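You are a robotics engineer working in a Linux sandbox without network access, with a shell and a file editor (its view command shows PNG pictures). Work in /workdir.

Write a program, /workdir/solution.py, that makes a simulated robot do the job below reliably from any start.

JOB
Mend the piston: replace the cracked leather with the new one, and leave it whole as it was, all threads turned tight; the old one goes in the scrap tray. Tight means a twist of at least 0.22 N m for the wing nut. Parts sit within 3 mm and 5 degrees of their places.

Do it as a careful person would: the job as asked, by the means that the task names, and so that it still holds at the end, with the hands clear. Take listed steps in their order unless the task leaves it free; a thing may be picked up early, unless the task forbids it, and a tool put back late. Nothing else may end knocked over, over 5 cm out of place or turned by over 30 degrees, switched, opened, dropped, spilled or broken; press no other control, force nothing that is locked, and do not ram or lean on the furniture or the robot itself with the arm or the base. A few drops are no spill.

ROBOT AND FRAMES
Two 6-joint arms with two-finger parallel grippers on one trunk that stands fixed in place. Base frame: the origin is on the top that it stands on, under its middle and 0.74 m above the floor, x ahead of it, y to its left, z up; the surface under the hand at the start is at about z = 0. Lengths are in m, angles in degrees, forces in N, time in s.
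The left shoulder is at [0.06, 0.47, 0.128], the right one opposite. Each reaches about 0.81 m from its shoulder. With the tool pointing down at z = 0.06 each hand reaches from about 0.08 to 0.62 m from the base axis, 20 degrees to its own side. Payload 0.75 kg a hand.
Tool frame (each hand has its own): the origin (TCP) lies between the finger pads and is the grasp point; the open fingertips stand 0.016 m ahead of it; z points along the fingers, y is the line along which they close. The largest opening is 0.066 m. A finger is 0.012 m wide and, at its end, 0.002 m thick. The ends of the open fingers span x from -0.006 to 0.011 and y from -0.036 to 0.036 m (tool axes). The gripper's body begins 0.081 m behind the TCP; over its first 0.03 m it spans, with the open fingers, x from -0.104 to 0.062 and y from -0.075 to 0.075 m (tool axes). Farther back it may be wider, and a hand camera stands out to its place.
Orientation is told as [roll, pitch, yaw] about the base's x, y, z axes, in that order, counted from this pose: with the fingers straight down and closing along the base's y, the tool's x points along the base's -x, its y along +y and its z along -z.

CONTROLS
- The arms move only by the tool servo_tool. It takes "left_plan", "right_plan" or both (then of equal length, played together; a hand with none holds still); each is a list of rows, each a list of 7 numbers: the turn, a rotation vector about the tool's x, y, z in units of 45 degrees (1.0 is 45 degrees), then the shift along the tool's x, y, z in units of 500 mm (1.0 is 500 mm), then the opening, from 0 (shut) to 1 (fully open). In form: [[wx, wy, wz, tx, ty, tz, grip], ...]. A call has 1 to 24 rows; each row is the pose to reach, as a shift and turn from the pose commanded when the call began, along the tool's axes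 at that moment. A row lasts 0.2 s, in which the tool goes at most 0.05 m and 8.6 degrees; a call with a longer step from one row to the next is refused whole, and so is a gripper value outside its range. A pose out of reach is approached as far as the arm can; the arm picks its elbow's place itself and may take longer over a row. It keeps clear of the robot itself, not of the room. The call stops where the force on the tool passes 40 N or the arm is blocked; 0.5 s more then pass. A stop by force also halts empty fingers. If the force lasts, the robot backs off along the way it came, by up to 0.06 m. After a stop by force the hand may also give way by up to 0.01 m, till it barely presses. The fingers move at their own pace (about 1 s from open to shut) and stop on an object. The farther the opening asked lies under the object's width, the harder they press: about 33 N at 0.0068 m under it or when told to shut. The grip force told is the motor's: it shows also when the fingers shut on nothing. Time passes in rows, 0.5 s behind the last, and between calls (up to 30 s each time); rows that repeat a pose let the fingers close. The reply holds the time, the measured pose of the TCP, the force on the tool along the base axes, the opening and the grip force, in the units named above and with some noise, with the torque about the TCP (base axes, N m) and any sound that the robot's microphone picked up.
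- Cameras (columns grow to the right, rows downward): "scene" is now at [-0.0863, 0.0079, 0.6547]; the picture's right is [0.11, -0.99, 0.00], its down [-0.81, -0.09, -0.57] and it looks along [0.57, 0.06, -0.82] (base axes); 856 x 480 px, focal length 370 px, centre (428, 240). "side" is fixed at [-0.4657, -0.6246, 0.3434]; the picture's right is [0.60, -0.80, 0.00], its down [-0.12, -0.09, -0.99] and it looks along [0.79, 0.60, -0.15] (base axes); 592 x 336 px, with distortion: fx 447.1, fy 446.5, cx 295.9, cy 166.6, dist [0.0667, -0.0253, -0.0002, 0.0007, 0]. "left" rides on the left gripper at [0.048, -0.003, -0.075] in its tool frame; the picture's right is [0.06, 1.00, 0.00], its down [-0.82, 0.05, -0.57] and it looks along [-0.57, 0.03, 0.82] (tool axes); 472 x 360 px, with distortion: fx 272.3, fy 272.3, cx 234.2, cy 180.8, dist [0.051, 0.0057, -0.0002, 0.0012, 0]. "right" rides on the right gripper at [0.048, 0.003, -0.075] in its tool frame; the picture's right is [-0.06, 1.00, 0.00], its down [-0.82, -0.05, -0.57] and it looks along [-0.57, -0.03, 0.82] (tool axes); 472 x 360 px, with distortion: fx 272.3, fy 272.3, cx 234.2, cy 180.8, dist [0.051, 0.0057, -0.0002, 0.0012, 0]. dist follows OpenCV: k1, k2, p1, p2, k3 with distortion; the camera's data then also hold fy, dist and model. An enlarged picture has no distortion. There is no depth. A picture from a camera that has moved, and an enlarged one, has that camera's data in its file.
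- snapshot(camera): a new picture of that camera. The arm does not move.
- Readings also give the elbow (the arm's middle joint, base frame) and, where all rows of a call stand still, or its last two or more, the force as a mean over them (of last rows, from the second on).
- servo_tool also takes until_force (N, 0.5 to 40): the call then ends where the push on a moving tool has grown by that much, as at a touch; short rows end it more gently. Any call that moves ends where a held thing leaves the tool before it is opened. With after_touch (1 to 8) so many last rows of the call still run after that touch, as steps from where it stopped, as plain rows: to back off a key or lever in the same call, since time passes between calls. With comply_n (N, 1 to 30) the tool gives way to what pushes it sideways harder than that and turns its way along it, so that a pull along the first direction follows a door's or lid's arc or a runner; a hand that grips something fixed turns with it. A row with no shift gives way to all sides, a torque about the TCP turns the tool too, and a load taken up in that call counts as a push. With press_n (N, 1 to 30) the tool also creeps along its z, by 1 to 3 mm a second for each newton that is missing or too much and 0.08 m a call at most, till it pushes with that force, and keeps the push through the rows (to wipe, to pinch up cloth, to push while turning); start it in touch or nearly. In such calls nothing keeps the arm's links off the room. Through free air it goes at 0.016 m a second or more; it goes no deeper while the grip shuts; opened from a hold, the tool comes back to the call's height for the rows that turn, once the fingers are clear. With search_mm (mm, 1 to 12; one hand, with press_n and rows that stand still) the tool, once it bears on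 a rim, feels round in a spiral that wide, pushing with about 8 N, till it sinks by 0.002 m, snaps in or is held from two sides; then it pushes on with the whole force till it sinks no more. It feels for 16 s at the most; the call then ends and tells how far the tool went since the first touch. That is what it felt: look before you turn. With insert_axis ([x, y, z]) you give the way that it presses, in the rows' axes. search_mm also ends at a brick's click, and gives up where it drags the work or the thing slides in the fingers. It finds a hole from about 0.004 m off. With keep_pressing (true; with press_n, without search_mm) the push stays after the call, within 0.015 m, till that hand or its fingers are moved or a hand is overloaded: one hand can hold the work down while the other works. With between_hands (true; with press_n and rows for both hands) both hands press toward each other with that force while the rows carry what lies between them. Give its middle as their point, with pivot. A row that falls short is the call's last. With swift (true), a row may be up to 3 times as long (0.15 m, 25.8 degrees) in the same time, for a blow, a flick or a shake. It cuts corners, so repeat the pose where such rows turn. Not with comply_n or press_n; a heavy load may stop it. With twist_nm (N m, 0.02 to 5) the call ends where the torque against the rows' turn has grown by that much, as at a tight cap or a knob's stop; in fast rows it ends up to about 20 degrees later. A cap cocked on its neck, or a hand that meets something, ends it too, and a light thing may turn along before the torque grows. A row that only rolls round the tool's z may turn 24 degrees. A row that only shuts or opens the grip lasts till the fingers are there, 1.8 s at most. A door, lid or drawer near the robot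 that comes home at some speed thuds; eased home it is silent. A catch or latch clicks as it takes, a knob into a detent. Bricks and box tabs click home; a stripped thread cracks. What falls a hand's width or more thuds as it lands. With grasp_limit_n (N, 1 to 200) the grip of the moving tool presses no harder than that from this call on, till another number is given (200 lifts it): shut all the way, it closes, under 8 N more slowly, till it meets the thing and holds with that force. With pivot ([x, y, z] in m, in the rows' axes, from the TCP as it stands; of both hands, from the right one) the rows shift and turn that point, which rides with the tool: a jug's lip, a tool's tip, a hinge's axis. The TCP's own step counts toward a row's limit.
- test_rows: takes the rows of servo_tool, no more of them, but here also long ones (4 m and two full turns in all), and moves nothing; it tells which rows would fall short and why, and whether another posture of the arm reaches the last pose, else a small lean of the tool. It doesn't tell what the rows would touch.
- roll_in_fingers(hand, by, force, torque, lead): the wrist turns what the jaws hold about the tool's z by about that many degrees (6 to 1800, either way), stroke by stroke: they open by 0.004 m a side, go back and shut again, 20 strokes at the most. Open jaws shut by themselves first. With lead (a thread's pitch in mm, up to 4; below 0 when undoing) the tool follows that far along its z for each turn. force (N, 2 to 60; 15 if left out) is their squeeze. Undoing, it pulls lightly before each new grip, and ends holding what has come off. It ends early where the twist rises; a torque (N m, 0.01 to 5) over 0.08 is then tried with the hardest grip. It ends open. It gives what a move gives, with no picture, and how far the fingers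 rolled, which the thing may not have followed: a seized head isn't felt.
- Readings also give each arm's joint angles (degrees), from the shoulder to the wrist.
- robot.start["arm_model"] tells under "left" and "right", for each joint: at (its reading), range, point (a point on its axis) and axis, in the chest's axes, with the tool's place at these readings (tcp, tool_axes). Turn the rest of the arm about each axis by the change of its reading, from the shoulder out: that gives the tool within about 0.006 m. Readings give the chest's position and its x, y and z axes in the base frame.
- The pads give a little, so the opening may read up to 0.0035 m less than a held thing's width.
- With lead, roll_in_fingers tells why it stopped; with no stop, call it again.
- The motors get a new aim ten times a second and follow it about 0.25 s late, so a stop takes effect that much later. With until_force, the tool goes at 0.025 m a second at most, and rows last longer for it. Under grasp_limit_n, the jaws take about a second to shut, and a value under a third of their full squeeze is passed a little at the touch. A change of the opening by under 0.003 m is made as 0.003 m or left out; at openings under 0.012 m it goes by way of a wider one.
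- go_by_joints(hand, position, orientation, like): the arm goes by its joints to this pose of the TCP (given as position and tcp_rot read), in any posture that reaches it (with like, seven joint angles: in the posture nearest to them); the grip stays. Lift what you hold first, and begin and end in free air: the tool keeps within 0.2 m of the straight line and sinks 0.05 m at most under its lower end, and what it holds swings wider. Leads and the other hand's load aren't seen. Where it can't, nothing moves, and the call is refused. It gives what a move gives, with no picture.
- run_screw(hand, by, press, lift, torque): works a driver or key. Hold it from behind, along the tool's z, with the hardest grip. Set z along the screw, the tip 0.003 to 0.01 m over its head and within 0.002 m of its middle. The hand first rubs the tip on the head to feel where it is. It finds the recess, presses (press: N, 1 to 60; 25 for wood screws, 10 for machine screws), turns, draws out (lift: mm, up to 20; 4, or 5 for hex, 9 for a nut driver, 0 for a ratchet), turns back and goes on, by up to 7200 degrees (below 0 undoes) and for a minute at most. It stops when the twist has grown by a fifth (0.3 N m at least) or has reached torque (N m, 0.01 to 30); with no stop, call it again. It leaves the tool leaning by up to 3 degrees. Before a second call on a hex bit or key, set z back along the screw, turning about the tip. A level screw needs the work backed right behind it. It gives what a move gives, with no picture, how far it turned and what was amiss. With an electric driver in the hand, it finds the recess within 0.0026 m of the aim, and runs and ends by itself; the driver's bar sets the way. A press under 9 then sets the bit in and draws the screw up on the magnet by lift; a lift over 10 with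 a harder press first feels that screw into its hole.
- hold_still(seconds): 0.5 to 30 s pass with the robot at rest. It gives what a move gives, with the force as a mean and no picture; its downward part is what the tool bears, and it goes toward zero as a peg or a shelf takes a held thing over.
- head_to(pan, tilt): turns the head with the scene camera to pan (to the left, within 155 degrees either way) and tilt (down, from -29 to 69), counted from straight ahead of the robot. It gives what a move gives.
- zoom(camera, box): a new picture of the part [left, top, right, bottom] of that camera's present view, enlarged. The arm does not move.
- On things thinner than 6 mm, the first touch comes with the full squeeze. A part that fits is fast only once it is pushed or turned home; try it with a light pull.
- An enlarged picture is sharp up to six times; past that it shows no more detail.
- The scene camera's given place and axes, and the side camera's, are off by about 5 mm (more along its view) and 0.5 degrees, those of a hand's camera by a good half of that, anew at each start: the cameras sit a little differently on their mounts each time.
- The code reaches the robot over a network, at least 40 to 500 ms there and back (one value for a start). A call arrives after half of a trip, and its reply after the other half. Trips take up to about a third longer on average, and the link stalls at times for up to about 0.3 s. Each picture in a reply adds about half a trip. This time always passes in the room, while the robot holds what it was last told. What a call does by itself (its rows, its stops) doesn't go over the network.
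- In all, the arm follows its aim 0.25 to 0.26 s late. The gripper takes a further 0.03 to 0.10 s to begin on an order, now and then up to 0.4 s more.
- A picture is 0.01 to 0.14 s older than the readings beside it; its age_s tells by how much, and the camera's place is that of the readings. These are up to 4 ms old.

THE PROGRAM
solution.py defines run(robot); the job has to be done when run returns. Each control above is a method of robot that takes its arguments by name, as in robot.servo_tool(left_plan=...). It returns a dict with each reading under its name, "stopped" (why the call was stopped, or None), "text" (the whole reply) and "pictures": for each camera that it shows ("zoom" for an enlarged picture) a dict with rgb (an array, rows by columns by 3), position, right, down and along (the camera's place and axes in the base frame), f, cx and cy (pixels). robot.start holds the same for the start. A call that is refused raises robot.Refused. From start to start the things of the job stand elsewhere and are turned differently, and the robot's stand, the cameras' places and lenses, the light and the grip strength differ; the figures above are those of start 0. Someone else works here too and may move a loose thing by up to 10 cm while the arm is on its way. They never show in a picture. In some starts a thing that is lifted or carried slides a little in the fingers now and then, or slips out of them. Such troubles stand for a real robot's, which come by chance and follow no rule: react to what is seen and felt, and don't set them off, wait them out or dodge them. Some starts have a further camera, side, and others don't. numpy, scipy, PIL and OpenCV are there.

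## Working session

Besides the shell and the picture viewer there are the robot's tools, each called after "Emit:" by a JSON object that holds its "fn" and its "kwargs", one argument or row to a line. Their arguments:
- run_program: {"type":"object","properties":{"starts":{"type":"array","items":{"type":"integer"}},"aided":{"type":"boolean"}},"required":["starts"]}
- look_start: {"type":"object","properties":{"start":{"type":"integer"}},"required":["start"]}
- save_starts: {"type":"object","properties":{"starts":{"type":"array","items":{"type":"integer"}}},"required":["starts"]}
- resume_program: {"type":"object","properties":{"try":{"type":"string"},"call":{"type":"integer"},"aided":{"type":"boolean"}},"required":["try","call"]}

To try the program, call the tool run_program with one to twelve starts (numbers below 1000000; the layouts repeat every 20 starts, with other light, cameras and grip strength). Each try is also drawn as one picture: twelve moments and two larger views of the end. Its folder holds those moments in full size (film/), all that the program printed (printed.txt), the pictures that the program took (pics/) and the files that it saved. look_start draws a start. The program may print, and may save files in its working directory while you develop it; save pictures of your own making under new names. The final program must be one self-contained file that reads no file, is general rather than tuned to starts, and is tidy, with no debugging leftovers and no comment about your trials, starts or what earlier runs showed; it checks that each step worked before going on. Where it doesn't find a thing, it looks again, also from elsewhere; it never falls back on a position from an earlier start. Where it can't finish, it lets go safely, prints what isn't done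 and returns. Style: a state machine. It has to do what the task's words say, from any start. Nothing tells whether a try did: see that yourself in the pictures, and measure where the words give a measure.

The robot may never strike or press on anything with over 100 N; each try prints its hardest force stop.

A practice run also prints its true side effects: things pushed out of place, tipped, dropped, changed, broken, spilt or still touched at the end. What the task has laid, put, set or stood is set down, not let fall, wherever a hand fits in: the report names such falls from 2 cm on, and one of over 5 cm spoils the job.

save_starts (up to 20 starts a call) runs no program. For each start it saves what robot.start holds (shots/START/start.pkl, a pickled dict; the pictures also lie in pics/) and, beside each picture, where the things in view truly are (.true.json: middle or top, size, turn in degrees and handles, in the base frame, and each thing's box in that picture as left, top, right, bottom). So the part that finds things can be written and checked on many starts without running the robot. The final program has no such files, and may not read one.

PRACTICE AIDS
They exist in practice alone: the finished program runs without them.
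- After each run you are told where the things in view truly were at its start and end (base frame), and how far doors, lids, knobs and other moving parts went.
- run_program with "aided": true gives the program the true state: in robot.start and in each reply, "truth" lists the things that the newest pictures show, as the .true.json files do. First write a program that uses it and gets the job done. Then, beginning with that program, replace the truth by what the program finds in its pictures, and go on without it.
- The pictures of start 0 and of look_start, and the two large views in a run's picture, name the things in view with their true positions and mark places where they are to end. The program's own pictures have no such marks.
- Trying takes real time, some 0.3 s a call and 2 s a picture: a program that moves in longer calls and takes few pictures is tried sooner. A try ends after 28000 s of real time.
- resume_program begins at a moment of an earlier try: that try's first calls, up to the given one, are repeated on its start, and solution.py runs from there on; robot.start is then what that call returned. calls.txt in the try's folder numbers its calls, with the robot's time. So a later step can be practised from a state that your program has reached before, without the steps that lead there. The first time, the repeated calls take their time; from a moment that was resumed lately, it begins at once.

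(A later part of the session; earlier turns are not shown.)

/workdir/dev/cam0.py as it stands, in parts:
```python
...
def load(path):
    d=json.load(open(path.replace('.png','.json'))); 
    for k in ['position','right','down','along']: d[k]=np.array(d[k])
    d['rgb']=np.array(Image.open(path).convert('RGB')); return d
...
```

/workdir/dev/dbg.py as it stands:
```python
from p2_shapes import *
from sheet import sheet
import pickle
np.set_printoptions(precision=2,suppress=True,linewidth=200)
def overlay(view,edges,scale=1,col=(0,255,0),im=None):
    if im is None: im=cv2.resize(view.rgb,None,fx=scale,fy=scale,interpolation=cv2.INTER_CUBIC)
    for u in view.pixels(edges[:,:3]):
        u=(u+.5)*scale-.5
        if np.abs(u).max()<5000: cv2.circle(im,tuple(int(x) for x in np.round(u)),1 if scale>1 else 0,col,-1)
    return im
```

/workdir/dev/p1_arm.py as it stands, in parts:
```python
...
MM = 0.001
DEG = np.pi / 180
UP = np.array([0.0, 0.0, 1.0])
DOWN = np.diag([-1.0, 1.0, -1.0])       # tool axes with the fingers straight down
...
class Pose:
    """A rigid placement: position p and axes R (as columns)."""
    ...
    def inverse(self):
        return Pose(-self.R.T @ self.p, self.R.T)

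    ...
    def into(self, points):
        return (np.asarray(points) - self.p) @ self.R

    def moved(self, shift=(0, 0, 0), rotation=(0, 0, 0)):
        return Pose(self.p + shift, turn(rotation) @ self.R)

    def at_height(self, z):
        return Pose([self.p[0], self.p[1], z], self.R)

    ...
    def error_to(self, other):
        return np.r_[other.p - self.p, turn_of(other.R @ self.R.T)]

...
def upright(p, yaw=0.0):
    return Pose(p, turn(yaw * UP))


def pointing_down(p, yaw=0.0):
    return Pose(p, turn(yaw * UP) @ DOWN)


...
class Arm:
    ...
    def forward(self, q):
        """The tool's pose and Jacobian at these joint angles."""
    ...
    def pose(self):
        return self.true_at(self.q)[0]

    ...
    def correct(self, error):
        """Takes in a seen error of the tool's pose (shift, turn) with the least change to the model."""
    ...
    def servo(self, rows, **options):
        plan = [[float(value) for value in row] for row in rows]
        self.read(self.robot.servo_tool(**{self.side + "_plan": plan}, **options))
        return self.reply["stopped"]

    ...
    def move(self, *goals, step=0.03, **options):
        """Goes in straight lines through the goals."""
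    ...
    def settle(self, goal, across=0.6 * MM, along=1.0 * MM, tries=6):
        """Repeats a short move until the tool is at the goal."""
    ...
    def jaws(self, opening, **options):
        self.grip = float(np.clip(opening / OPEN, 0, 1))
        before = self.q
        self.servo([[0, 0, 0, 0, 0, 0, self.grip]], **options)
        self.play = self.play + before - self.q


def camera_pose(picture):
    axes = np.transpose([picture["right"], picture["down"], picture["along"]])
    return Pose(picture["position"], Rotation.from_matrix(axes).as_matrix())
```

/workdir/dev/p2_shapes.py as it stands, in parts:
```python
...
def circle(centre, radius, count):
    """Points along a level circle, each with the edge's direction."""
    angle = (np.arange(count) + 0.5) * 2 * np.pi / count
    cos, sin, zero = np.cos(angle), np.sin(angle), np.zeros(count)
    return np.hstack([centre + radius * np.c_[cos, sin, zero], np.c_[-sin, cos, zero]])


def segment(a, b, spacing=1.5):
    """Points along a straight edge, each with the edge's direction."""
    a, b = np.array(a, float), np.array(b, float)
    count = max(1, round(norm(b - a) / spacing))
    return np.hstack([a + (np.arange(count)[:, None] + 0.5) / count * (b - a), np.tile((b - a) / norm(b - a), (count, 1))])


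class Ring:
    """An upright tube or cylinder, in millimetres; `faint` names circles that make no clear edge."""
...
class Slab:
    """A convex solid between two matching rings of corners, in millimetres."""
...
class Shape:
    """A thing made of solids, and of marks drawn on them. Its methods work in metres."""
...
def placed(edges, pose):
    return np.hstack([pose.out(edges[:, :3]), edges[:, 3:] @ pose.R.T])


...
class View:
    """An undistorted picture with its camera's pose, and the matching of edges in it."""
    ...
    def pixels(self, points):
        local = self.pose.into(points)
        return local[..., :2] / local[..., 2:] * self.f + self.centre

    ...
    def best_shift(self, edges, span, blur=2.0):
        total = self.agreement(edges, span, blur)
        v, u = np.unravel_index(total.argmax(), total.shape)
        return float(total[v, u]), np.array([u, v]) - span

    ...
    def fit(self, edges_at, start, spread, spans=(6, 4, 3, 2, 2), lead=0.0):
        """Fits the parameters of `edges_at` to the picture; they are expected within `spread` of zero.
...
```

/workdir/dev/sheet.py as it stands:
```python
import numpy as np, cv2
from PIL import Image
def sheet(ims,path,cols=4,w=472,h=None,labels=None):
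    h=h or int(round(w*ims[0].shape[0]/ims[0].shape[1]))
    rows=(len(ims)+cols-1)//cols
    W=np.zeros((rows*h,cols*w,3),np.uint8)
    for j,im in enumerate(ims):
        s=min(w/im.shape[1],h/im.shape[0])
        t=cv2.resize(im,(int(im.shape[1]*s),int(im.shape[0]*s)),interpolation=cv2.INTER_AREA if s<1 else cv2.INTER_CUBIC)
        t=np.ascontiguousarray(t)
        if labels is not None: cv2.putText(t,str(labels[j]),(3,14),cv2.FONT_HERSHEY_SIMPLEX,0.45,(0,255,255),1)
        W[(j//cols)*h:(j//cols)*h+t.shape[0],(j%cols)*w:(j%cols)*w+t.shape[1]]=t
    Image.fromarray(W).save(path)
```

```bash
cd /workdir; cat > dev/p3_things.py <<'EOF'
from p2_shapes import *


# ---------------------------------------------------------------- the things of the job
# Shapes are in millimetres, upright, with their origin under their middle.

def wing(side):
    corners = [(11, 2), (25, 10), (27, 25.5), (21, 28), (11, 15)]
    return Slab([(-3, side * r, z) for r, z in corners], [(3, side * r, z) for r, z in corners],
                drawn=[(s + i, s + i + 1) for s in (0, 5) for i in range(4)] + [(1, 6), (2, 7), (3, 8)])


def finger(side, gap):
    def section(back):
        far, near = -2.1 - 0.36 * back, 8.05 + 0.17 * back
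        inner, outer = gap / 2 + 0.1 * back, gap / 2 + 1.3 + 0.54 * back
        return [(x, side * y, 16 - back) for x, y in ((far, inner), (near, inner), (near, outer), (far, outer))]
    return section


def fingers(gap):
    return Shape([Slab(finger(side, gap / MM)(0), finger(side, gap / MM)(45), drawn=[]) for side in (-1, 1)])


def fingertip_edges(side, gap):
    tip, back = finger(side, gap / MM)(0), finger(side, gap / MM)(14)
    edges = np.vstack([segment(tip[0], tip[1], 0.5), segment(tip[0], back[0], 0.8), segment(tip[2], back[2], 0.8)])
    return edges * [MM, MM, MM, 1, 1, 1]


def rectangle(x, y, z):
    return [(-x, -y, z), (x, -y, z), (x, y, z), (-x, y, z)]


SCREWS = [circle([x, y, 30.8], 4.05, 20) for x, y, _ in rectangle(28, 48, 0)]
BLOCK_SIDES = Slab(rectangle(40, 60, 29.3), rectangle(40, 60, 0), drawn=[(0, 1), (1, 2), (2, 3), (3, 0)], spacing=6)
BLOCK = Shape([BLOCK_SIDES], SCREWS)
ROD = Shape([Ring(0, 11, 30, 50, faint=("outer low", "outer high")), Ring(0, 24, 54, 62),
             Ring(0, 6, 62, 117, faint=("outer low", "outer high")), Ring(0, 3.8, 117, 120, faint=("outer low",))])
CUP = Shape([Ring(26, 28, 3, 18, faint=("inner low",)), Ring(7, 26, 0, 4, faint=("outer low", "outer high"), spacing=1.2)])
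SPREADER = Shape([Ring(6.5, 22, 0, 5, faint=("inner low", "inner high")), Ring(6.5, 13, 5, 26, spacing=1.5)])
WEIGHT = Shape([Ring(6.5, 20, 0, 14, spacing=1.5)])
NUT = Shape([Ring(6.2, 12, 0, 16, spacing=1.2), wing(-1), wing(1)])
EOF
cat > dev/p4_see.py <<'EOF'
from p3_things import *


def hand_view(arm, centre, radius):
    """An enlarged picture of the hand's camera, of a ball around this point of the bench."""
    plain = arm.robot.start["pictures"][arm.side]
    camera = arm.pose * arm.mount.moved(arm.lens)
    local = camera.into(centre)
    middle = local[:2] / local[2] * plain["f"] + [plain["cx"], plain["cy"]]
    picture = zoom(arm.robot, arm.side, middle, plain["f"] * radius / local[2])
    read_tool = camera_pose(picture) * arm.mount.inverse()
    hand = arm.pose * arm.forward(arm.q)[0].moved(arm.rounding).inverse() * read_tool
    view = View(picture, hand * arm.mount.moved(arm.lens))
    view.hand = hand
    return view


def zoom(robot, camera, middle, radius):
    size = np.array(robot.start["pictures"][camera]["rgb"].shape[1::-1])
    half = size / 2 * np.clip(2 * radius / size[1], 1 / 6, 1)
    middle = np.clip(middle, half, size - half)
    box = np.round(np.r_[middle - half, middle + half]).astype(int)
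    return robot.zoom(camera=camera, box=box.tolist())["pictures"]["zoom"]


def fit_fingertips(view, hand, gap):
    tips = [placed(fingertip_edges(side, gap), hand) for side in (-1, 1)]
    lead = np.vstack([np.tile(view.best_shift(tip, 32, 1.5)[1], (len(tip), 1)) for tip in tips])
    edges = np.vstack(tips)
    x, borne = view.fit(lambda x: edges - np.r_[hand.R @ x, 0, 0, 0], np.zeros(3), [10 * MM] * 3, (4, 3, 2), lead)
    return x, borne.mean()


def nudged(pose, x):
    return pose.moved(x[:3], x[3:6])


def fit_piston(view, piston, stack, others, wide):
    """The piston's pose as this view has it. `stack` lists (shape, pose on the piston)."""
    eye = view.pose.p
    members = [(BLOCK, piston), (ROD, piston)] + [(shape, piston * at) for shape, at in stack]

    def outline(index):
        shape, at = members[index]
        return placed(shape.outline(at, eye, members[:index] + members[index + 1:] + others), piston.inverse() * at)

    block = outline(0)
    tall = np.vstack([outline(i) for i in range(1, len(members))])
    x, spread = np.zeros(6), np.r_[[4 * MM] * 3, [0.7 * DEG] * 3]
    if wide:
        spread = np.r_[[40 * MM] * 3, [4 * DEG] * 3]
        tries = [np.r_[share * (eye - piston.p), yaw * DEG * UP] for yaw in range(-10, 11, 2) for share in (-0.06, -0.03, 0, 0.03, 0.06)]
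        found = [view.best_shift(placed(block, nudged(piston, t)), 80) for t in tries]
        best = int(np.argmax([score for score, _ in found]))
        x, _ = view.fit(lambda x: placed(block, nudged(piston, x)), tries[best], spread, (8, 6, 4, 3), found[best][1])
    top = tall[:, 2] > tall[:, 2].max() - 20 * MM
    shifts = [view.best_shift(placed(edges, nudged(piston, x)), span, 1.5)[1] for edges, span in ((block, 10), (tall[top], 30 if wide else 10))]
    edges = np.vstack([block, tall])
    share = np.clip((edges[:, 2:3] - 30 * MM) / (90 * MM), 0, 1)
    lead = (1 - share) * shifts[0] + share * shifts[1]
    x, borne = view.fit(lambda x: placed(edges, nudged(piston, x)), x, spread, (4, 3, 2, 2), lead)
    return nudged(piston, x), borne, edges
EOF
cat > dev/an6.py <<'EOF'
from dbg import *; from p4_see import *
import time
allv=[]
for st in (0,5):
    log,shots,P,am=pickle.load(open(f'runs/004_start{st}/log.pkl','rb')); ims=[]
    stack=[(CUP,upright([0,0,.062])),(SPREADER,upright([0,0,.066])),(WEIGHT,upright([0,0,.092])),(NUT,upright([0,0,.106]))]
    for s in shots[5:]:
        t0=time.time(); v=View(s[2],camera_pose(s[2])); r=s[1]
        hand=Pose(r['left_position'],Rotation.from_euler('xyz',r['left_tcp_rot'],degrees=True).as_matrix()@DOWN)
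        seen,borne,edges=fit_piston(v,upright(P),stack,[(fingers(.066),hand)],True)
        C=upright(P)*seen.inverse(); e=hand.error_to(C*hand)
        print(r['left_tcp_rot'][2],e[:3]*1e3,e[3:]/DEG,len(borne),borne.mean().round(2),round(time.time()-t0,1))
        ims.append(overlay(v,placed(edges,seen),2)); allv.append((v,seen))
    sheet([ims[i] for i in (0,8,11,13)],f'pics/a{st}.png',cols=2,w=800)
pickle.dump(allv,open('dev/allv.pkl','wb'))
EOF
python3 dev/an6.py
```

```text
0.0 [-4.95 -8.61  0.62] [-1.37 -1.53  4.31] 729 0.64 0.4
-0.1 [-4.68 -8.47  0.41] [-1.4  -1.4   4.25] 727 0.61 0.3
-0.1 [-5.08 -8.64  0.79] [-1.38 -1.48  4.34] 732 0.62 0.3
0.4 [-5.01 -8.74  0.72] [-1.33 -1.49  4.3 ] 726 0.67 0.3
0.0 [-4.86 -8.64  1.17] [-1.34 -1.52  4.28] 732 0.65 0.4
0.0 [-4.49 -8.53  0.63] [-1.31 -1.43  4.17] 730 0.65 0.3
0.0 [-4.57 -8.6   0.68] [-1.41 -1.3   4.32] 748 0.67 0.3
0.0 [-5.45 -8.81  0.73] [-1.37 -1.48  4.14] 746 0.71 0.4
0.1 [-7.62 -8.85  1.67] [-1.43 -1.59  4.16] 761 0.72 0.4
0.0 [-7.12 -7.03  1.36] [-1.78 -1.78  4.02] 584 0.71 0.4
-0.2 [-8.01 -9.88  0.77] [-1.25 -1.67  4.11] 777 0.68 0.4
0.4 [-6.91 -8.31 -0.77] [-1.42 -1.76  3.92] 728 0.73 0.4
-0.2 [-5.22 -8.91  1.15] [-1.28 -1.5   4.29] 762 0.71 0.4
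45.4 [-3.33 -8.88  0.51] [-1.39 -1.64  4.18] 708 0.72 0.4
90.1 [-2.07 -8.98  0.31] [-1.16 -1.48  4.23] 751 0.74 0.4
0.0 [-4.74 -8.68  0.79] [-1.31 -1.41  4.29] 735 0.66 0.4
-45.1 [-5.42 -7.26  0.04] [-1.35 -1.64  4.29] 701 0.64 0.4
-90.0 [-4.27 -6.13 -0.06] [-1.25 -1.25  4.21] 733 0.69 0.4
-135.2 [-2.67 -5.48  0.11] [-1.21 -1.15  4.53] 701 0.73 0.4
-179.2 [-0.92 -6.27  0.9 ] [-1.14 -1.09  4.32] 720 0.72 0.4
-90.2 [-4.4  -6.41  0.04] [-1.18 -1.32  4.21] 731 0.68 0.4
0.2 [-4.78 -8.66  0.62] [-1.3  -1.51  4.35] 725 0.68 0.4
0.1 [0.43 0.96 4.47] [ 0.08 -0.24  2.07] 714 0.7 0.3
-0.1 [1.3  0.05 4.81] [0.18 0.01 2.01] 716 0.63 0.3
-0.2 [0.51 0.67 4.67] [ 0.08 -0.21  2.19] 717 0.67 0.3
0.1 [0.55 0.58 4.86] [ 0.13 -0.44  1.94] 718 0.68 0.3
0.0 [0.56 0.92 4.47] [ 0.14 -0.2   2.28] 717 0.69 0.3
0.2 [1.02 1.23 4.42] [-0.06 -0.16  1.93] 715 0.7 0.3
-0.1 [0.45 0.64 4.3 ] [ 0.13 -0.24  2.16] 712 0.7 0.3
0.0 [1.24 0.72 5.28] [0.05 0.1  2.16] 746 0.74 0.3
0.1 [0.05 0.78 6.63] [-0.02 -0.16  1.97] 759 0.71 0.3
-0.2 [-0.3   2.74  6.02] [-0.51 -0.41  1.77] 582 0.62 0.3
0.1 [-0.19  0.84  6.38] [-0.07 -0.03  2.26] 773 0.71 0.3
-0.2 [-0.16 -0.08  5.11] [-0.03 -0.48  1.8 ] 769 0.71 0.3
0.0 [0.68 2.11 5.61] [-0.09  0.13  2.14] 763 0.75 0.3
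45.2 [1.43 2.32 4.9 ] [ 0.13 -0.31  2.04] 710 0.75 0.3
90.2 [1.44 4.17 4.44] [ 0.16 -0.21  2.26] 734 0.72 0.3
-0.4 [0.5  1.52 4.41] [ 0.   -0.04  2.17] 727 0.7 0.3
-45.1 [-0.82  0.88  5.12] [-0.04  0.07  2.25] 701 0.69 0.3
-90.0 [-1.8   1.66  4.77] [0.18 0.46 2.25] 741 0.74 0.3
-135.1 [-1.66  3.1   4.64] [0.39 0.63 2.47] 718 0.74 0.3
-179.0 [-0.57  4.38  5.53] [0.44 0.59 2.23] 725 0.68 0.3
-90.1 [-1.66  1.33  5.03] [0.22 0.48 2.26] 739 0.71 0.3
-0.1 [0.58 1.36 4.46] [-0.04 -0.03  2.17] 735 0.71 0.3
```

View /workdir/pics/a0.png

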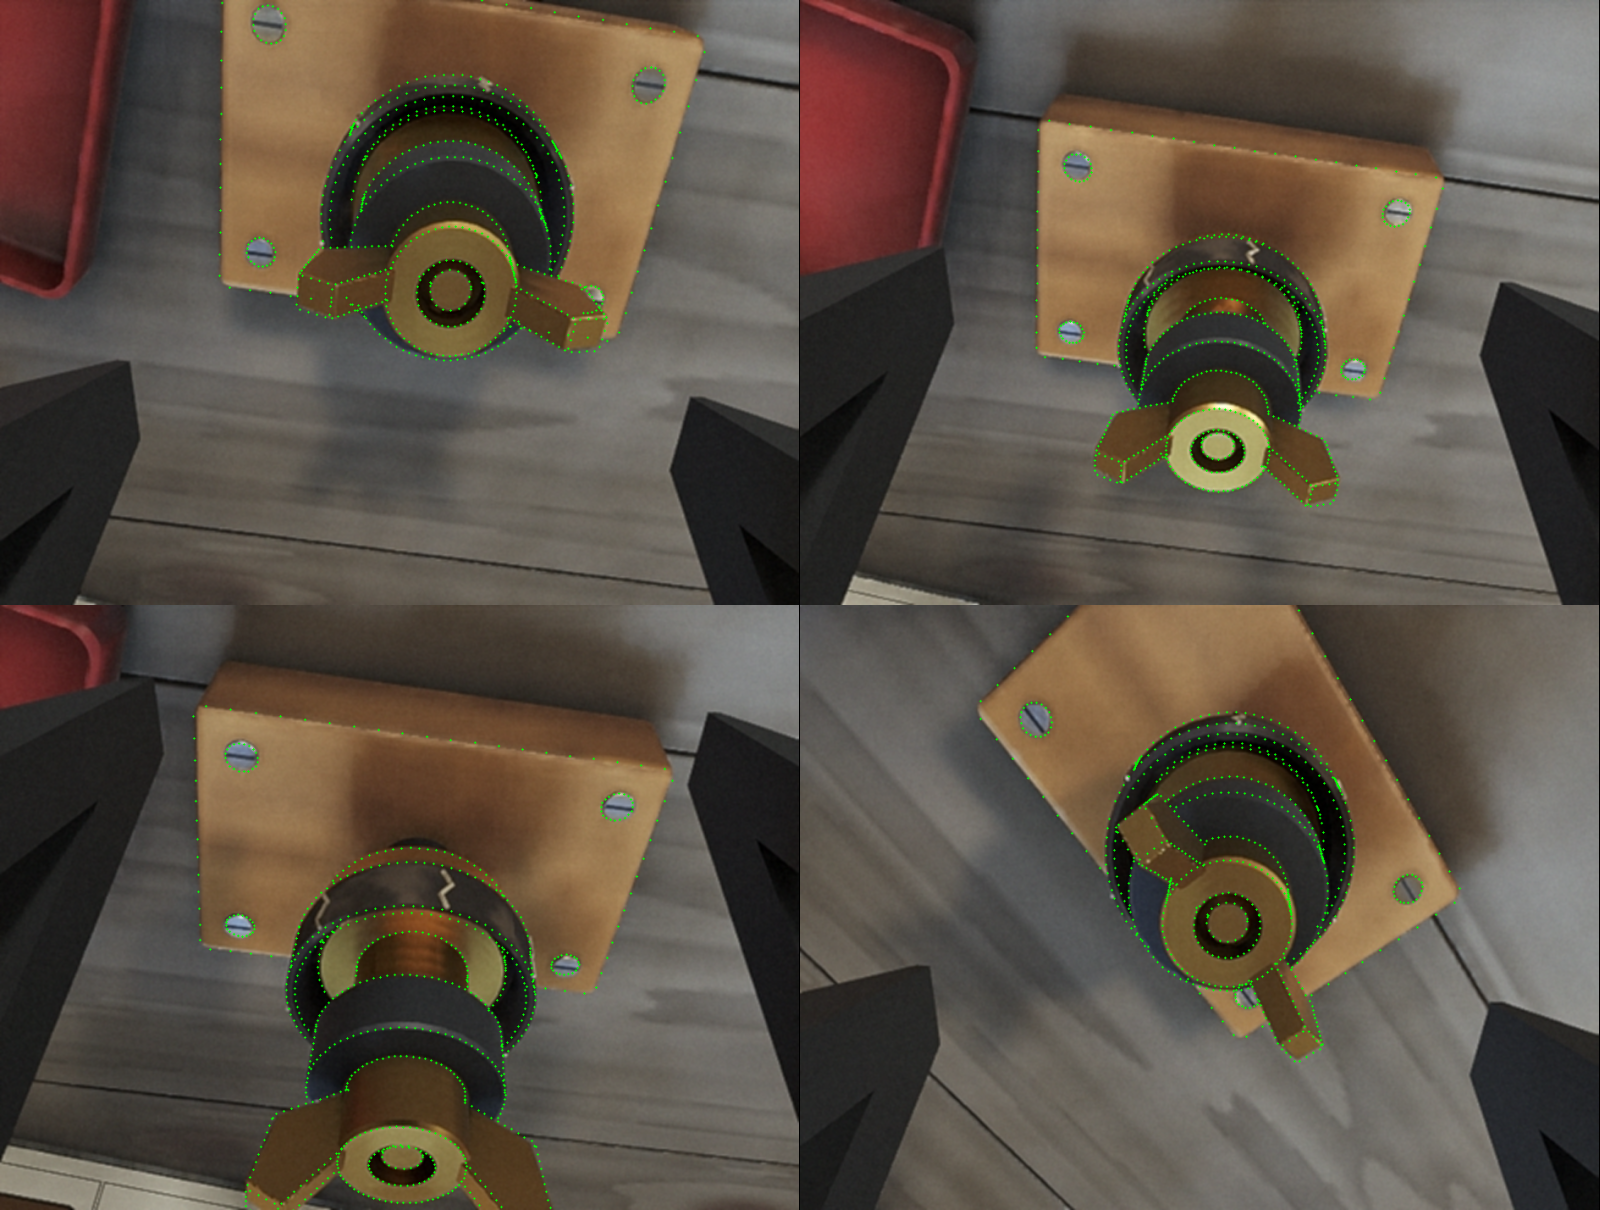

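```bash
cd /workdir; cat > dev/ex.py <<'EOF'
from dbg import *; from p4_see import *
import p4_see
STACK=[(CUP,upright([0,0,.062])),(SPREADER,upright([0,0,.066])),(WEIGHT,upright([0,0,.092])),(NUT,upright([0,0,.106]))]
REC=[]
def rec(tag,view,**kw):
    view.tensors={}; REC.append(dict(tag=tag,view=view,**kw))
def dump(): 
    for r in REC: r['view'].tensors={}
    pickle.dump(REC,open('rec.pkl','wb'))
def truth(r,name):
    t=[t for t in r['truth'] if t['name']==name and 'centre' in t]
    return t[0] if t else None
def tr(robot,name='wing nut',cam='scene'):
    r=robot.snapshot(camera=cam); t=truth(r,name); return t and (t['centre'],t['yaw'],t['tilt'])
def show(A,tag,P=None):
    p=A.pose; print(tag,'t',A.reply['time_s'],(p.p-(0 if P is None else P.p))*1e3,'yaw %.1f lean %.1f'%(p.yaw/DEG,p.lean/DEG),'gap',A.gap,A.reply[A.side+'_finger_force'],'F',A.force,'T',A.torque,A.reply['stopped'] or '',[l for l in A.reply['text'].split('\n') if not l.startswith(('left','right','chest','head','time'))])
def sight(A,P,stack,wide=False,others=()):
    v=hand_view(A,P.out([0,0,.06]),.075)
    seen,borne,edges=fit_piston(v,P,stack,[(fingers(A.gap),v.hand)]+list(others),wide)
    e=v.hand.error_to(P*seen.inverse()*v.hand); A.correct(e); print('sight',e[:3]*1e3,e[3:]/DEG,len(borne),borne.mean().round(2))
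    v.pose=P*seen.inverse()*v.pose; v.hand=P*seen.inverse()*v.hand
    rec('piston',v,P=P,n=len(stack)); return v
def calib(A,P):
    A.move(pointing_down(P.out([-.06,.03,.2])))
    v=hand_view(A,A.pose.out([0,0,.01]),.034); x,ok=fit_fingertips(v,v.hand,A.gap); A.lens+=x; print('lens',x*1e3,ok)
    A.move(pointing_down(P.out([-.03,0,.19])))
    sight(A,P,STACK,True)
    A.move(pointing_down(P.out([0,0,.17]))); sight(A,P,STACK)
def side(robot,P,tag,z=.1):
    pic=robot.start['pictures']['side']; v=View(pic,camera_pose(pic)); u=v.pixels(P.out([0,0,z]))
    p=zoom(robot,'side',u,28); rec(tag,View(p,camera_pose(p)))
def scene(robot,p,tag):
    pic=robot.start['pictures']['scene']; v=View(pic,camera_pose(pic)); u=v.pixels(p)
    p=zoom(robot,'scene',u,40); rec(tag,View(p,camera_pose(p)))
def roll(A,deg,dz=0,step=22,**kw):
    n=int(np.ceil(abs(deg)/step))
    return A.servo([[0,0,-deg*(i+1)/n/45,0,0,-dz*(i+1)/n/.5,A.grip] for i in range(n)],**kw)
EOF
cat > solution.py <<'EOF'
import sys; sys.path.insert(0,'/workdir/dev')
from ex import *
def run(robot):
  try:
    A=Arm(robot,'left'); P=np.array(truth(robot.start,'wing nut')['centre']); P[2]=0; P=upright(P)
    calib(A,P)
    A.move(pointing_down(P.out([0,0,.16]),-90*DEG)); sight(A,P,STACK)
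    g=pointing_down(P.out([0,0,.1245]),-90*DEG); A.move(g); A.settle(g); show(A,'down',P); side(robot,P,'open')
    for k in range(4):
        A.jaws(0); show(A,'shut',P)
        if k==0: side(robot,P,'shut'); rec('held',hand_view(A,A.pose.out([0,0,.005]),.04))
        if k==0:
            for i in range(4): roll(A,5); show(A,'  5',P)
            roll(A,160)
        else: roll(A,180)
        show(A,'rolled',P); A.jaws(OPEN); show(A,'opened',P); print(tr(robot))
        roll(A,-180); show(A,'back',P)
  finally: dump()
EOF
```

```text
(no output)
```

Emit:
{"fn": "run_program", "kwargs": {
  "starts": [0],
  "aided": true
}}

```text
start 0: the program ran to its end; ended at 53 s after 39 calls; force stops 0; side effects: none; picture: runs/007_start0/film.png
truly, at the start (base frame, m): new leather middle [0.258, 0.278, 0.009], turned 70.0 degrees; brass spreader middle [0.27, 0.05, 0.079], turned -90.0 degrees; iron valve weight middle [0.27, 0.05, 0.099], turned -90.0 degrees; wing nut middle [0.27, 0.05, 0.12], turned -90.0 degrees; cracked leather middle [0.27, 0.05, 0.071], turned -90.0 degrees; scrap tray top [0.255, -0.112, 0.004], turned -103.0 degrees; piston leaflet middle [0.566, -0.022, 0.133], turned -99.0 degrees; scrap tray middle [0.255, -0.112, 0.013], turned -103.0 degrees
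truly, at the end (base frame, m): new leather middle [0.258, 0.278, 0.009], turned 70.0 degrees; brass spreader middle [0.27, 0.05, 0.079], turned -90.0 degrees; iron valve weight middle [0.27, 0.05, 0.099], turned -90.0 degrees; wing nut middle [0.27, 0.05, 0.123], turned -92.0 degrees; cracked leather middle [0.27, 0.05, 0.071], turned -90.0 degrees; scrap tray top [0.255, -0.112, 0.004], turned -103.0 degrees; scrap tray middle [0.255, -0.112, 0.013], turned -103.0 degrees; piston leaflet middle [0.566, -0.022, 0.133], turned -99.0 degrees
[ -0.56   0.02 124.46] yaw -90.3 lean 0.1 gap 0.0659 0.0 F [-1.6  3.4 -1.4] T [-0.21 -0.02  0.03]  []
shut t 18.5 [  1.04   0.65 124.57] yaw -90.2 lean 0.3 gap 0.023 33.2 F [-1.6  4.6  0.6] T [-0.22 -0.22  0.05]  []
  5 t 19.7 [  1.04   0.65 124.57] yaw -85.8 lean 0.3 gap 0.023 33.0 F [ 0.6 -0.7 -0.1] T [-0.18  0.03 -0.12]  []
  5 t 20.6 [  0.93   0.55 124.56] yaw -81.0 lean 0.3 gap 0.023 33.2 F [-0.7  1.   0.7] T [-0.13 -0.02 -0.11]  []
  5 t 21.4 [  0.83   0.55 124.66] yaw -76.0 lean 0.3 gap 0.023 32.8 F [ 0.6  1.6 -0.3] T [-0.17 -0.01 -0.07]  []
  5 t 22.2 [  0.74   0.54 124.66] yaw -70.8 lean 0.2 gap 0.023 33.2 F [-0.2  2.  -0.6] T [-0.16 -0.01 -0.06]  []
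rolled t 24.5 [  1.17  -1.55 125.21] yaw 89.0 lean 0.5 gap 0.023 33.5 F [ 2.8 -6.4 -0.9] T [0.18 0.14 0.02]  []
opened t 25.9 [  0.75  -0.15 125.08] yaw 89.8 lean 0.2 gap 0.0656 0.0 F [ 1.5 -4.7  1.3] T [-0.1   0.02 -0.05]  []
([0.27, 0.05, 0.121], 89.0, 0)
back t 28.6 [  0.23   0.55 124.95] yaw -89.6 lean 0.3 gap 0.0656 0.2 F [ 1.9 -3.   1.3] T [0.16 0.17 0.03]  []
shut t 30.0 [  1.03   0.74 124.76] yaw -90.2 lean 0.3 gap 0.023 32.7 F [-0.9  0.9 -1.4] T [-0.23 -0.16  0.  ]  []
rolled t 32.5 [  0.87  -1.94 125.73] yaw 88.9 lean 0.7 gap 0.023 32.8 F [ 4.6 -7.7 -0.5] T [ 0.14  0.1  -0.05]  []
opened t 33.9 [ -0.16  -0.15 125.57] yaw 89.6 lean 0.1 gap 0.0659 0.2 F [-0.1  1.  -0.1] T [-0.1   0.02 -0.01]  []
([0.27, 0.05, 0.122], -91.0, 0)
back t 36.5 [  0.04   0.25 125.37] yaw -89.6 lean 0.1 gap 0.0659 0.1 F [ 3.1 -3.8  1.6] T [0.13 0.11 0.02]  []
shut t 38.0 [  1.03   0.65 125.37] yaw -90.3 lean 0.2 gap 0.023 33.0 F [ 3.8 -6.5  5.2] T [ 0.29  0.07 -0.06]  []
rolled t 40.4 [  0.86  -1.64 126.02] yaw 88.9 lean 0.6 gap 0.023 32.3 F [ 4.5 -8.8  2.4] T [ 0.21  0.1  -0.06]  []
opened t 41.9 [ -0.16  -0.06 125.86] yaw 89.7 lean 0.1 gap 0.0658 0.1 F [ 2.5 -6.5  2.2] T [ 0.18  0.15 -0.02]  []
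([0.27, 0.05, 0.123], 88.0, 0)
back t 44.6 [  0.04  -0.05 125.68] yaw -89.9 lean 0.2 gap 0.0658 0.1 F [ 1.5 -2.6  1.6] T [0.   0.09 0.03]  []
shut t 46.1 [  1.03   0.75 125.67] yaw -90.1 lean 0.3 gap 0.023 32.6 F [ 0.3 -1.8  0.3] T [-0.02  0.    0.03]  []
rolled t 48.6 [  0.86  -1.74 126.33] yaw 89.0 lean 0.7 gap 0.023 33.3 F [ 3.1 -6.7  1.8] T [ 0.07  0.06 -0.06]  []
opened t 50.0 [  0.14  -0.25 126.19] yaw 89.5 lean 0.3 gap 0.0659 0.0 F [-1.2  1.4  0.1] T [-0.1   0.05  0.03]  []
([0.27, 0.05, 0.123], -92.0, 0)
back t 52.7 [  0.34  -0.14 126.1 ] yaw -89.7 lean 0.4 gap 0.0659 0.0 F [ 1.6 -1.8  1.4] T [-0.15 -0.02  0.03]  []
```

```bash
cd /workdir; cat > solution.py <<'EOF'
import sys; sys.path.insert(0,'/workdir/dev')
from ex import *
def run(robot):
  try:
    A=Arm(robot,'left'); P=np.array(truth(robot.start,'wing nut')['centre']); P[2]=0; P=upright(P)
    calib(A,P)
    A.move(pointing_down(P.out([0,0,.16]),-90*DEG)); sight(A,P,STACK)
    g=pointing_down(P.out([0,0,.1245]),-90*DEG); A.move(g); A.settle(g); side(robot,P,'open')
    for k in range(20):
        A.jaws(0)
        if k==0: side(robot,P,'shut'); rec('held',hand_view(A,A.pose.out([0,0,.005]),.04))
        roll(A,180,0.00075)
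        a=A.pose.p-P.p; F=A.force; gap=A.gap; txt=[l for l in A.reply['text'].split('\n') if not l.startswith(('left','right','chest','head','time'))]
        A.jaws(OPEN); t=tr(robot); print(k+1,a*1e3,F,gap,t,txt)
        if k in (9,12,14,16,19): side(robot,P,f'k{k+1}'); rec(f'k{k+1}',hand_view(A,A.pose.out([0,0,.005]),.04))
        if t is None or t[2]>8: break
        roll(A,-180)
  finally: dump()
EOF
cat > dev/showrec.py <<'EOF'
from dbg import *
import sys,re
R=pickle.load(open(sys.argv[1]+'/rec.pkl','rb')); pat=sys.argv[2] if len(sys.argv)>2 else '.'
idx=[i for i,r in enumerate(R) if re.search(pat,r['tag'])]
if len(sys.argv)>3 and sys.argv[3]: idx=eval('idx'+sys.argv[3])
def sq(im):
    h,w=im.shape[:2]; W=int(h*1.31)
    return im[:,(w-W)//2:(w-W)//2+W] if w>W+4 else im
cols=int(sys.argv[4]) if len(sys.argv)>4 else 4
sheet([sq(R[i]['view'].rgb) for i in idx],'pics/a.png',cols=cols,w=1600//cols if cols>2 else 472,labels=[f"{i} {R[i]['tag']}" for i in idx])
EOF
```

```text
(no output)
```

Emit:
{"fn": "run_program", "kwargs": {
  "starts": [0],
  "aided": true
}}

```text
start 0: the program ran to its end; ended at 178 s after 124 calls; force stops 0; side effects: none; picture: runs/008_start0/film.png
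truly, at the start (base frame, m): new leather middle [0.258, 0.278, 0.009], turned 70.0 degrees; brass spreader middle [0.27, 0.05, 0.079], turned -90.0 degrees; iron valve weight middle [0.27, 0.05, 0.099], turned -90.0 degrees; wing nut middle [0.27, 0.05, 0.12], turned -90.0 degrees; cracked leather middle [0.27, 0.05, 0.071], turned -90.0 degrees; scrap tray top [0.255, -0.112, 0.004], turned -103.0 degrees; piston leaflet middle [0.566, -0.022, 0.133], turned -99.0 degrees; scrap tray middle [0.255, -0.112, 0.013], turned -103.0 degrees
truly, at the end (base frame, m): new leather middle [0.258, 0.278, 0.009], turned 70.0 degrees; brass spreader middle [0.27, 0.05, 0.079], turned -90.0 degrees; iron valve weight middle [0.27, 0.05, 0.099], turned -90.0 degrees; wing nut middle [0.27, 0.05, 0.13], turned -88.0 degrees; cracked leather middle [0.27, 0.05, 0.071], turned -90.0 degrees; scrap tray top [0.255, -0.112, 0.004], turned -103.0 degrees; scrap tray middle [0.255, -0.112, 0.013], turned -103.0 degrees; piston leaflet middle [0.566, -0.022, 0.133], turned -99.0 degrees
lens [ 0.36 -1.9  -1.41] 0.8256880733944955
sight [-5.88 -6.77 -0.48] [-1.41 -1.52  4.1 ] 749 0.68
sight [ 1.65 -0.25 -0.61] [0.06 0.01 0.06] 714 0.69
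sight [ 1.84  0.43 -0.28] [0.06 0.31 0.11] 713 0.74
1 [  0.97  -1.88 125.46] [ 0.8 -0.9 -0.8] 0.023 ([0.27, 0.05, 0.121], 89.0, 0) []
2 [  0.87  -2.   126.25] [ 2.1 -1.8 -0.3] 0.023 ([0.27, 0.05, 0.122], -91.0, 0) []
3 [  0.76  -1.58 126.84] [ 0.9 -0.2  1.1] 0.023 ([0.27, 0.05, 0.123], 89.0, 0) []
4 [  0.66  -1.86 127.66] [ 4.3 -7.8 -0.1] 0.023 ([0.27, 0.05, 0.123], -92.0, 0) []
5 [  0.76  -1.88 128.45] [ 1.2 -1.   0.2] 0.023 ([0.27, 0.05, 0.124], 89.0, 0) []
6 [  0.75  -1.65 129.64] [ 2.2 -0.6  0.9] 0.023 ([0.27, 0.05, 0.125], -91.0, 0) []
7 [  0.95  -0.85 130.34] [0.  0.9 0.2] 0.023 ([0.27, 0.05, 0.126], 89.0, 0) []
8 [  0.85  -1.44 131.15] [ 2.4 -2.2  0.8] 0.023 ([0.27, 0.05, 0.127], -91.0, 0) []
9 [  0.74  -1.43 132.05] [ 1.6 -1.1 -1.2] 0.023 ([0.27, 0.05, 0.128], 89.0, 0) []
10 [  0.94  -0.92 133.04] [ 1.3 -0.8  1.2] 0.023 ([0.27, 0.05, 0.129], -91.0, 0) []
11 [  1.13  -0.52 133.62] [ 3.  -3.3  2. ] 0.023 ([0.27, 0.05, 0.13], 89.0, 0) []
12 [  0.83  -0.91 134.43] [ 1.7 -2.4 -0.7] 0.023 ([0.27, 0.05, 0.13], -91.0, 0) []
13 [  0.52  -0.7  135.23] [ 2.  -0.6 -0.7] 0.023 ([0.27, 0.05, 0.13], 89.0, 0) []
14 [  0.62  -0.4  135.72] [ 4.  -2.1 -0.3] 0.023 ([0.27, 0.05, 0.13], -89.0, 0) []
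15 [  0.82  -1.19 136.33] [ 6.  -8.2  2. ] 0.023 ([0.27, 0.05, 0.13], 91.0, 0) []
16 [  0.72  -0.89 136.82] [ 1.9 -1.4 -0.1] 0.023 ([0.27, 0.05, 0.13], -88.0, 0) []
17 [  0.72  -1.28 138.03] [ 1.5 -4.   0.6] 0.023 ([0.27, 0.05, 0.13], 92.0, 0) []
18 [  0.81  -0.68 138.41] [ 2.3 -1.2  0.4] 0.023 ([0.27, 0.05, 0.13], -88.0, 0) []
19 [  0.61  -0.67 139.32] [ 1.2 -0.7  0.4] 0.023 ([0.27, 0.05, 0.13], 92.0, 0) []
20 [  0.7   -0.56 140.13] [ 2.7 -1.6 -0.5] 0.023 ([0.27, 0.05, 0.13], -88.0, 0) []
```

```bash
cd /workdir; python3 dev/showrec.py runs/008_start0 'open|shut|held|k10|k13|k20' '[:8]'
```

```text
(no output)
```

View /workdir/pics/a.png

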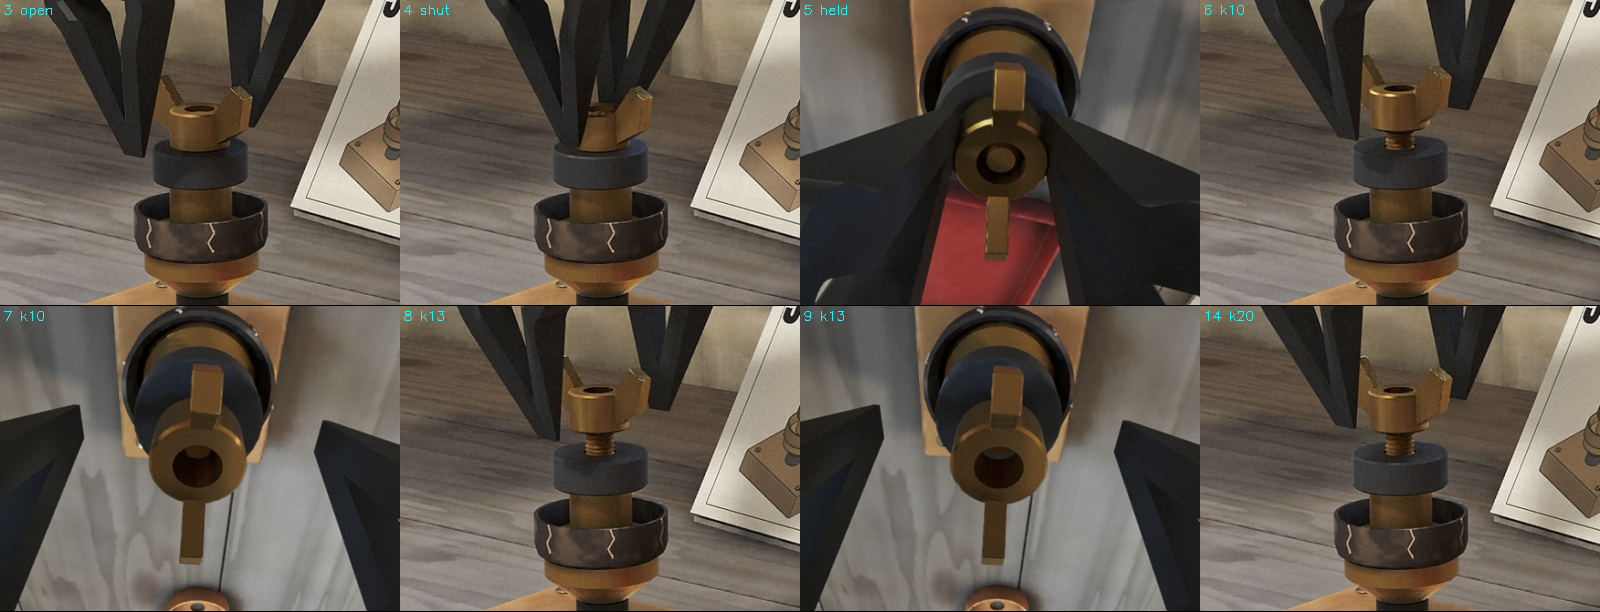

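```bash
cd /workdir; cat >> dev/ex.py <<'EOF'
def txt(A): return [l for l in A.reply['text'].split('\n') if not l.startswith(('left_','right','chest','head','time','left joints'))]
def held(A,tag): 
    v=hand_view(A,A.pose.out([0,0,.008]),.036); rec(tag,v,gap=A.gap); return v
EOF
cat > solution.py <<'EOF'
import sys; sys.path.insert(0,'/workdir/dev')
from ex import *
def run(robot):
  try:
    A=Arm(robot,'left'); P=np.array(truth(robot.start,'wing nut')['centre']); P[2]=0; P=upright(P)
    calib(A,P)
    A.move(pointing_down(P.out([0,0,.16]),-90*DEG)); sight(A,P,STACK)
    g=pointing_down(P.out([0,0,.1255]),-90*DEG); A.move(g); A.settle(g)
    for k in range(13):
        if k: A.jaws(OPEN); roll(A,-180)
        A.jaws(0); roll(A,180,0.000875 if k<12 else 0)
    spots={'wing nut':[.33,.2],'iron valve weight':[.25,.19],'brass spreader':[.17,.2],'cracked leather':[.16,.1]}
    for n,(name,z,tip,opening) in zip((3,2,1,0),(('wing nut',.116,.0035,0),('iron valve weight',.092,.003,.06),('brass spreader',.066,.012,.038),('cracked leather',.062,.005,.066))):
        if n<3:
            A.move(pointing_down(P.out([0,0,.17]))); sight(A,P,STACK[:n+1]); side(robot,P,'side '+name); A.jaws(opening)
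            g=pointing_down(P.out([0,0,.14])); A.move(g); A.settle(g)
            g=pointing_down(P.out([0,0,z+tip+TIP])); A.move(g,step=.015); A.settle(g); A.jaws(0)
        show(A,'shut',P); held(A,'on '+name)
        A.move(A.pose.at_height(.135+tip+TIP),step=.012); show(A,'lifted',P); held(A,'up '+name); print(tr(robot,name)); side(robot,P,'sideup '+name,.13)
        yaw=0 if n<3 else A.pose.yaw
        A.move(pointing_down([*spots[name],.135+tip+TIP],yaw),pointing_down([*spots[name],.006+tip+TIP],yaw)); held(A,'low '+name);  print(tr(robot,name))
        A.move(pointing_down([*spots[name],-.003+tip+TIP],yaw),free=False); show(A,'down'); 
        A.jaws(OPEN); print(tr(robot,name),txt(A))
        for h in (.05,.1):
            A.move(A.pose.at_height(h)); rec('table '+name,hand_view(A,[*spots[name],.01],.04),at=spots[name])
        scene(robot,[*spots[name],.01],'scene '+name)
        A.move(A.pose.at_height(.17))
    for d in ([0,0,.17],[-.04,0,.17],[-.08,0,.15]):
        A.move(pointing_down(P.out(d))); sight(A,P,[])
    A.move(pointing_down([.25,.35,.25])); side(robot,P,'side bare'); scene(robot,P.out([0,0,.06]),'scene bare')
  finally: dump()
EOF
```

```text
(no output)
```

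Emit:
{"fn": "run_program", "kwargs": {
  "starts": [0],
  "aided": true
}}

```text
start 0: the program ran to its end; ended at 239 s after 177 calls; force stops 0; side effects: none; picture: runs/009_start0/film.png
truly, at the start (base frame, m): new leather middle [0.258, 0.278, 0.009], turned 70.0 degrees; brass spreader middle [0.27, 0.05, 0.079], turned -90.0 degrees; iron valve weight middle [0.27, 0.05, 0.099], turned -90.0 degrees; wing nut middle [0.27, 0.05, 0.12], turned -90.0 degrees; cracked leather middle [0.27, 0.05, 0.071], turned -90.0 degrees; scrap tray top [0.255, -0.112, 0.004], turned -103.0 degrees; piston leaflet middle [0.566, -0.022, 0.133], turned -99.0 degrees; scrap tray middle [0.255, -0.112, 0.013], turned -103.0 degrees
truly, at the end (base frame, m): new leather middle [0.258, 0.278, 0.009], turned 70.0 degrees; brass spreader middle [0.172, 0.205, 0.013], turned -90.0 degrees; iron valve weight middle [0.253, 0.193, 0.007], turned -91.0 degrees; wing nut middle [0.332, 0.201, 0.014], turned 93.0 degrees; cracked leather middle [0.162, 0.106, 0.009], turned -92.0 degrees; scrap tray top [0.255, -0.112, 0.004], turned -103.0 degrees
lens [ 0.35 -1.9  -1.42] 0.8440366972477065
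sight [-5.76 -6.91 -0.63] [-1.38 -1.45  4.16] 752 0.69
sight [ 1.34 -0.09 -0.51] [ 0.05 -0.14  0.07] 715 0.73
sight [ 2.21  0.2  -0.08] [0.06 0.36 0.11] 714 0.73
shut t 114.5 [  0.99  -0.79 137.85] yaw 89.3 lean 0.4 gap 0.023 32.4 F [ 2.2 -3.4 -0.2] T [0.11 0.16 0.  ]  []
lifted t 116.4 [  1.72  22.02 157.64] yaw 93.4 lean 5.6 gap 0.023 33.0 F [ 2.7 -7.6  1.9] T [ 0.06  0.1  -0.03]  []
([0.271, 0.073, 0.15], 92.0, 2)
([0.33, 0.203, 0.022], 93.0, 4)
down t 122.1 [330.54 199.99  19.43] yaw 93.6 lean 0.3 gap 0.023 33.3 F [-2.8  2.6  4.2] T [-0.14 -0.15  0.  ]  []
([0.332, 0.201, 0.014], 93.0, 0) []
sight [-1.88 -0.39  0.42] [-0.09 -0.04 -0.17] 541 0.76
shut t 148.2 [ -0.16  -0.16 110.71] yaw -0.2 lean 0.3 gap 0.0392 32.5 F [-0.5 -0.2  0. ] T [-0.18 -0.07  0.02]  []
lifted t 150.5 [  0.07  -0.46 150.11] yaw -0.3 lean 0.3 gap 0.0392 33.1 F [-0.5  1.2 -2.6] T [-0.13  0.04 -0.03]  []
([0.27, 0.05, 0.138], -91.0, 0)
([0.252, 0.192, 0.02], -91.0, 1)
down t 156.2 [250.49 189.63  17.19] yaw 0.2 lean 0.4 gap 0.0392 32.4 F [ 0.3 -0.3  0.9] T [ 0.15  0.12 -0.01]  []
([0.253, 0.193, 0.007], -91.0, 0) []
sight [-1.18  0.37 -0.22] [-0.02 -0.49  0.2 ] 603 0.71
shut t 176.8 [-0.24 -0.43 93.  ] yaw -0.0 lean 0.1 gap 0.0253 32.4 F [ 2.6 -2.4  0. ] T [ 0.24  0.08 -0.01]  []
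lifted t 179.4 [ -0.03  -0.94 160.46] yaw 0.1 lean 0.2 gap 0.0253 32.8 F [ 1.4 -1.7 -1.4] T [-0.05 -0.09  0.  ]  []
([0.27, 0.049, 0.146], -90.0, 0)
([0.172, 0.203, 0.027], -90.0, 1)
down t 185.5 [169.62 199.79  25.21] yaw 0.2 lean 0.1 gap 0.0253 33.0 F [0.8 1.6 1.1] T [0.14 0.13 0.02]  []
([0.172, 0.205, 0.013], -90.0, 0) []
sight [-0.74  0.01  2.37] [-0.   -0.17 -0.17] 454 0.67
shut t 213.1 [-0.93 -0.71 82.51] yaw 0.1 lean 0.4 gap 0.0547 32.8 F [ 2.4 -7.5 -0.6] T [0.16 0.06 0.02]  []
lifted t 216.0 [ -0.9    0.04 153.98] yaw 0.2 lean 0.3 gap 0.0547 33.0 F [ 2.  -2.   0.3] T [ 0.14  0.16 -0.02]  []
([0.27, 0.05, 0.143], -92.0, 1)
([0.164, 0.104, 0.021], -92.0, 0)
down t 221.7 [160.45  99.88  19.5 ] yaw 0.0 lean 0.3 gap 0.0547 32.7 F [ 1.1 -0.7  5.1] T [0.01 0.16 0.03]  []
([0.162, 0.106, 0.009], -92.0, 0) []
sight [ 0.94 -0.08 -1.58] [-0.    0.27  0.04] 317 0.82
sight [-0.39  0.31 -0.33] [ 0.06  0.04 -0.11] 326 0.84
sight [ 0.85  1.9  -0.82] [-0.07  0.27  0.01] 325 0.82
```

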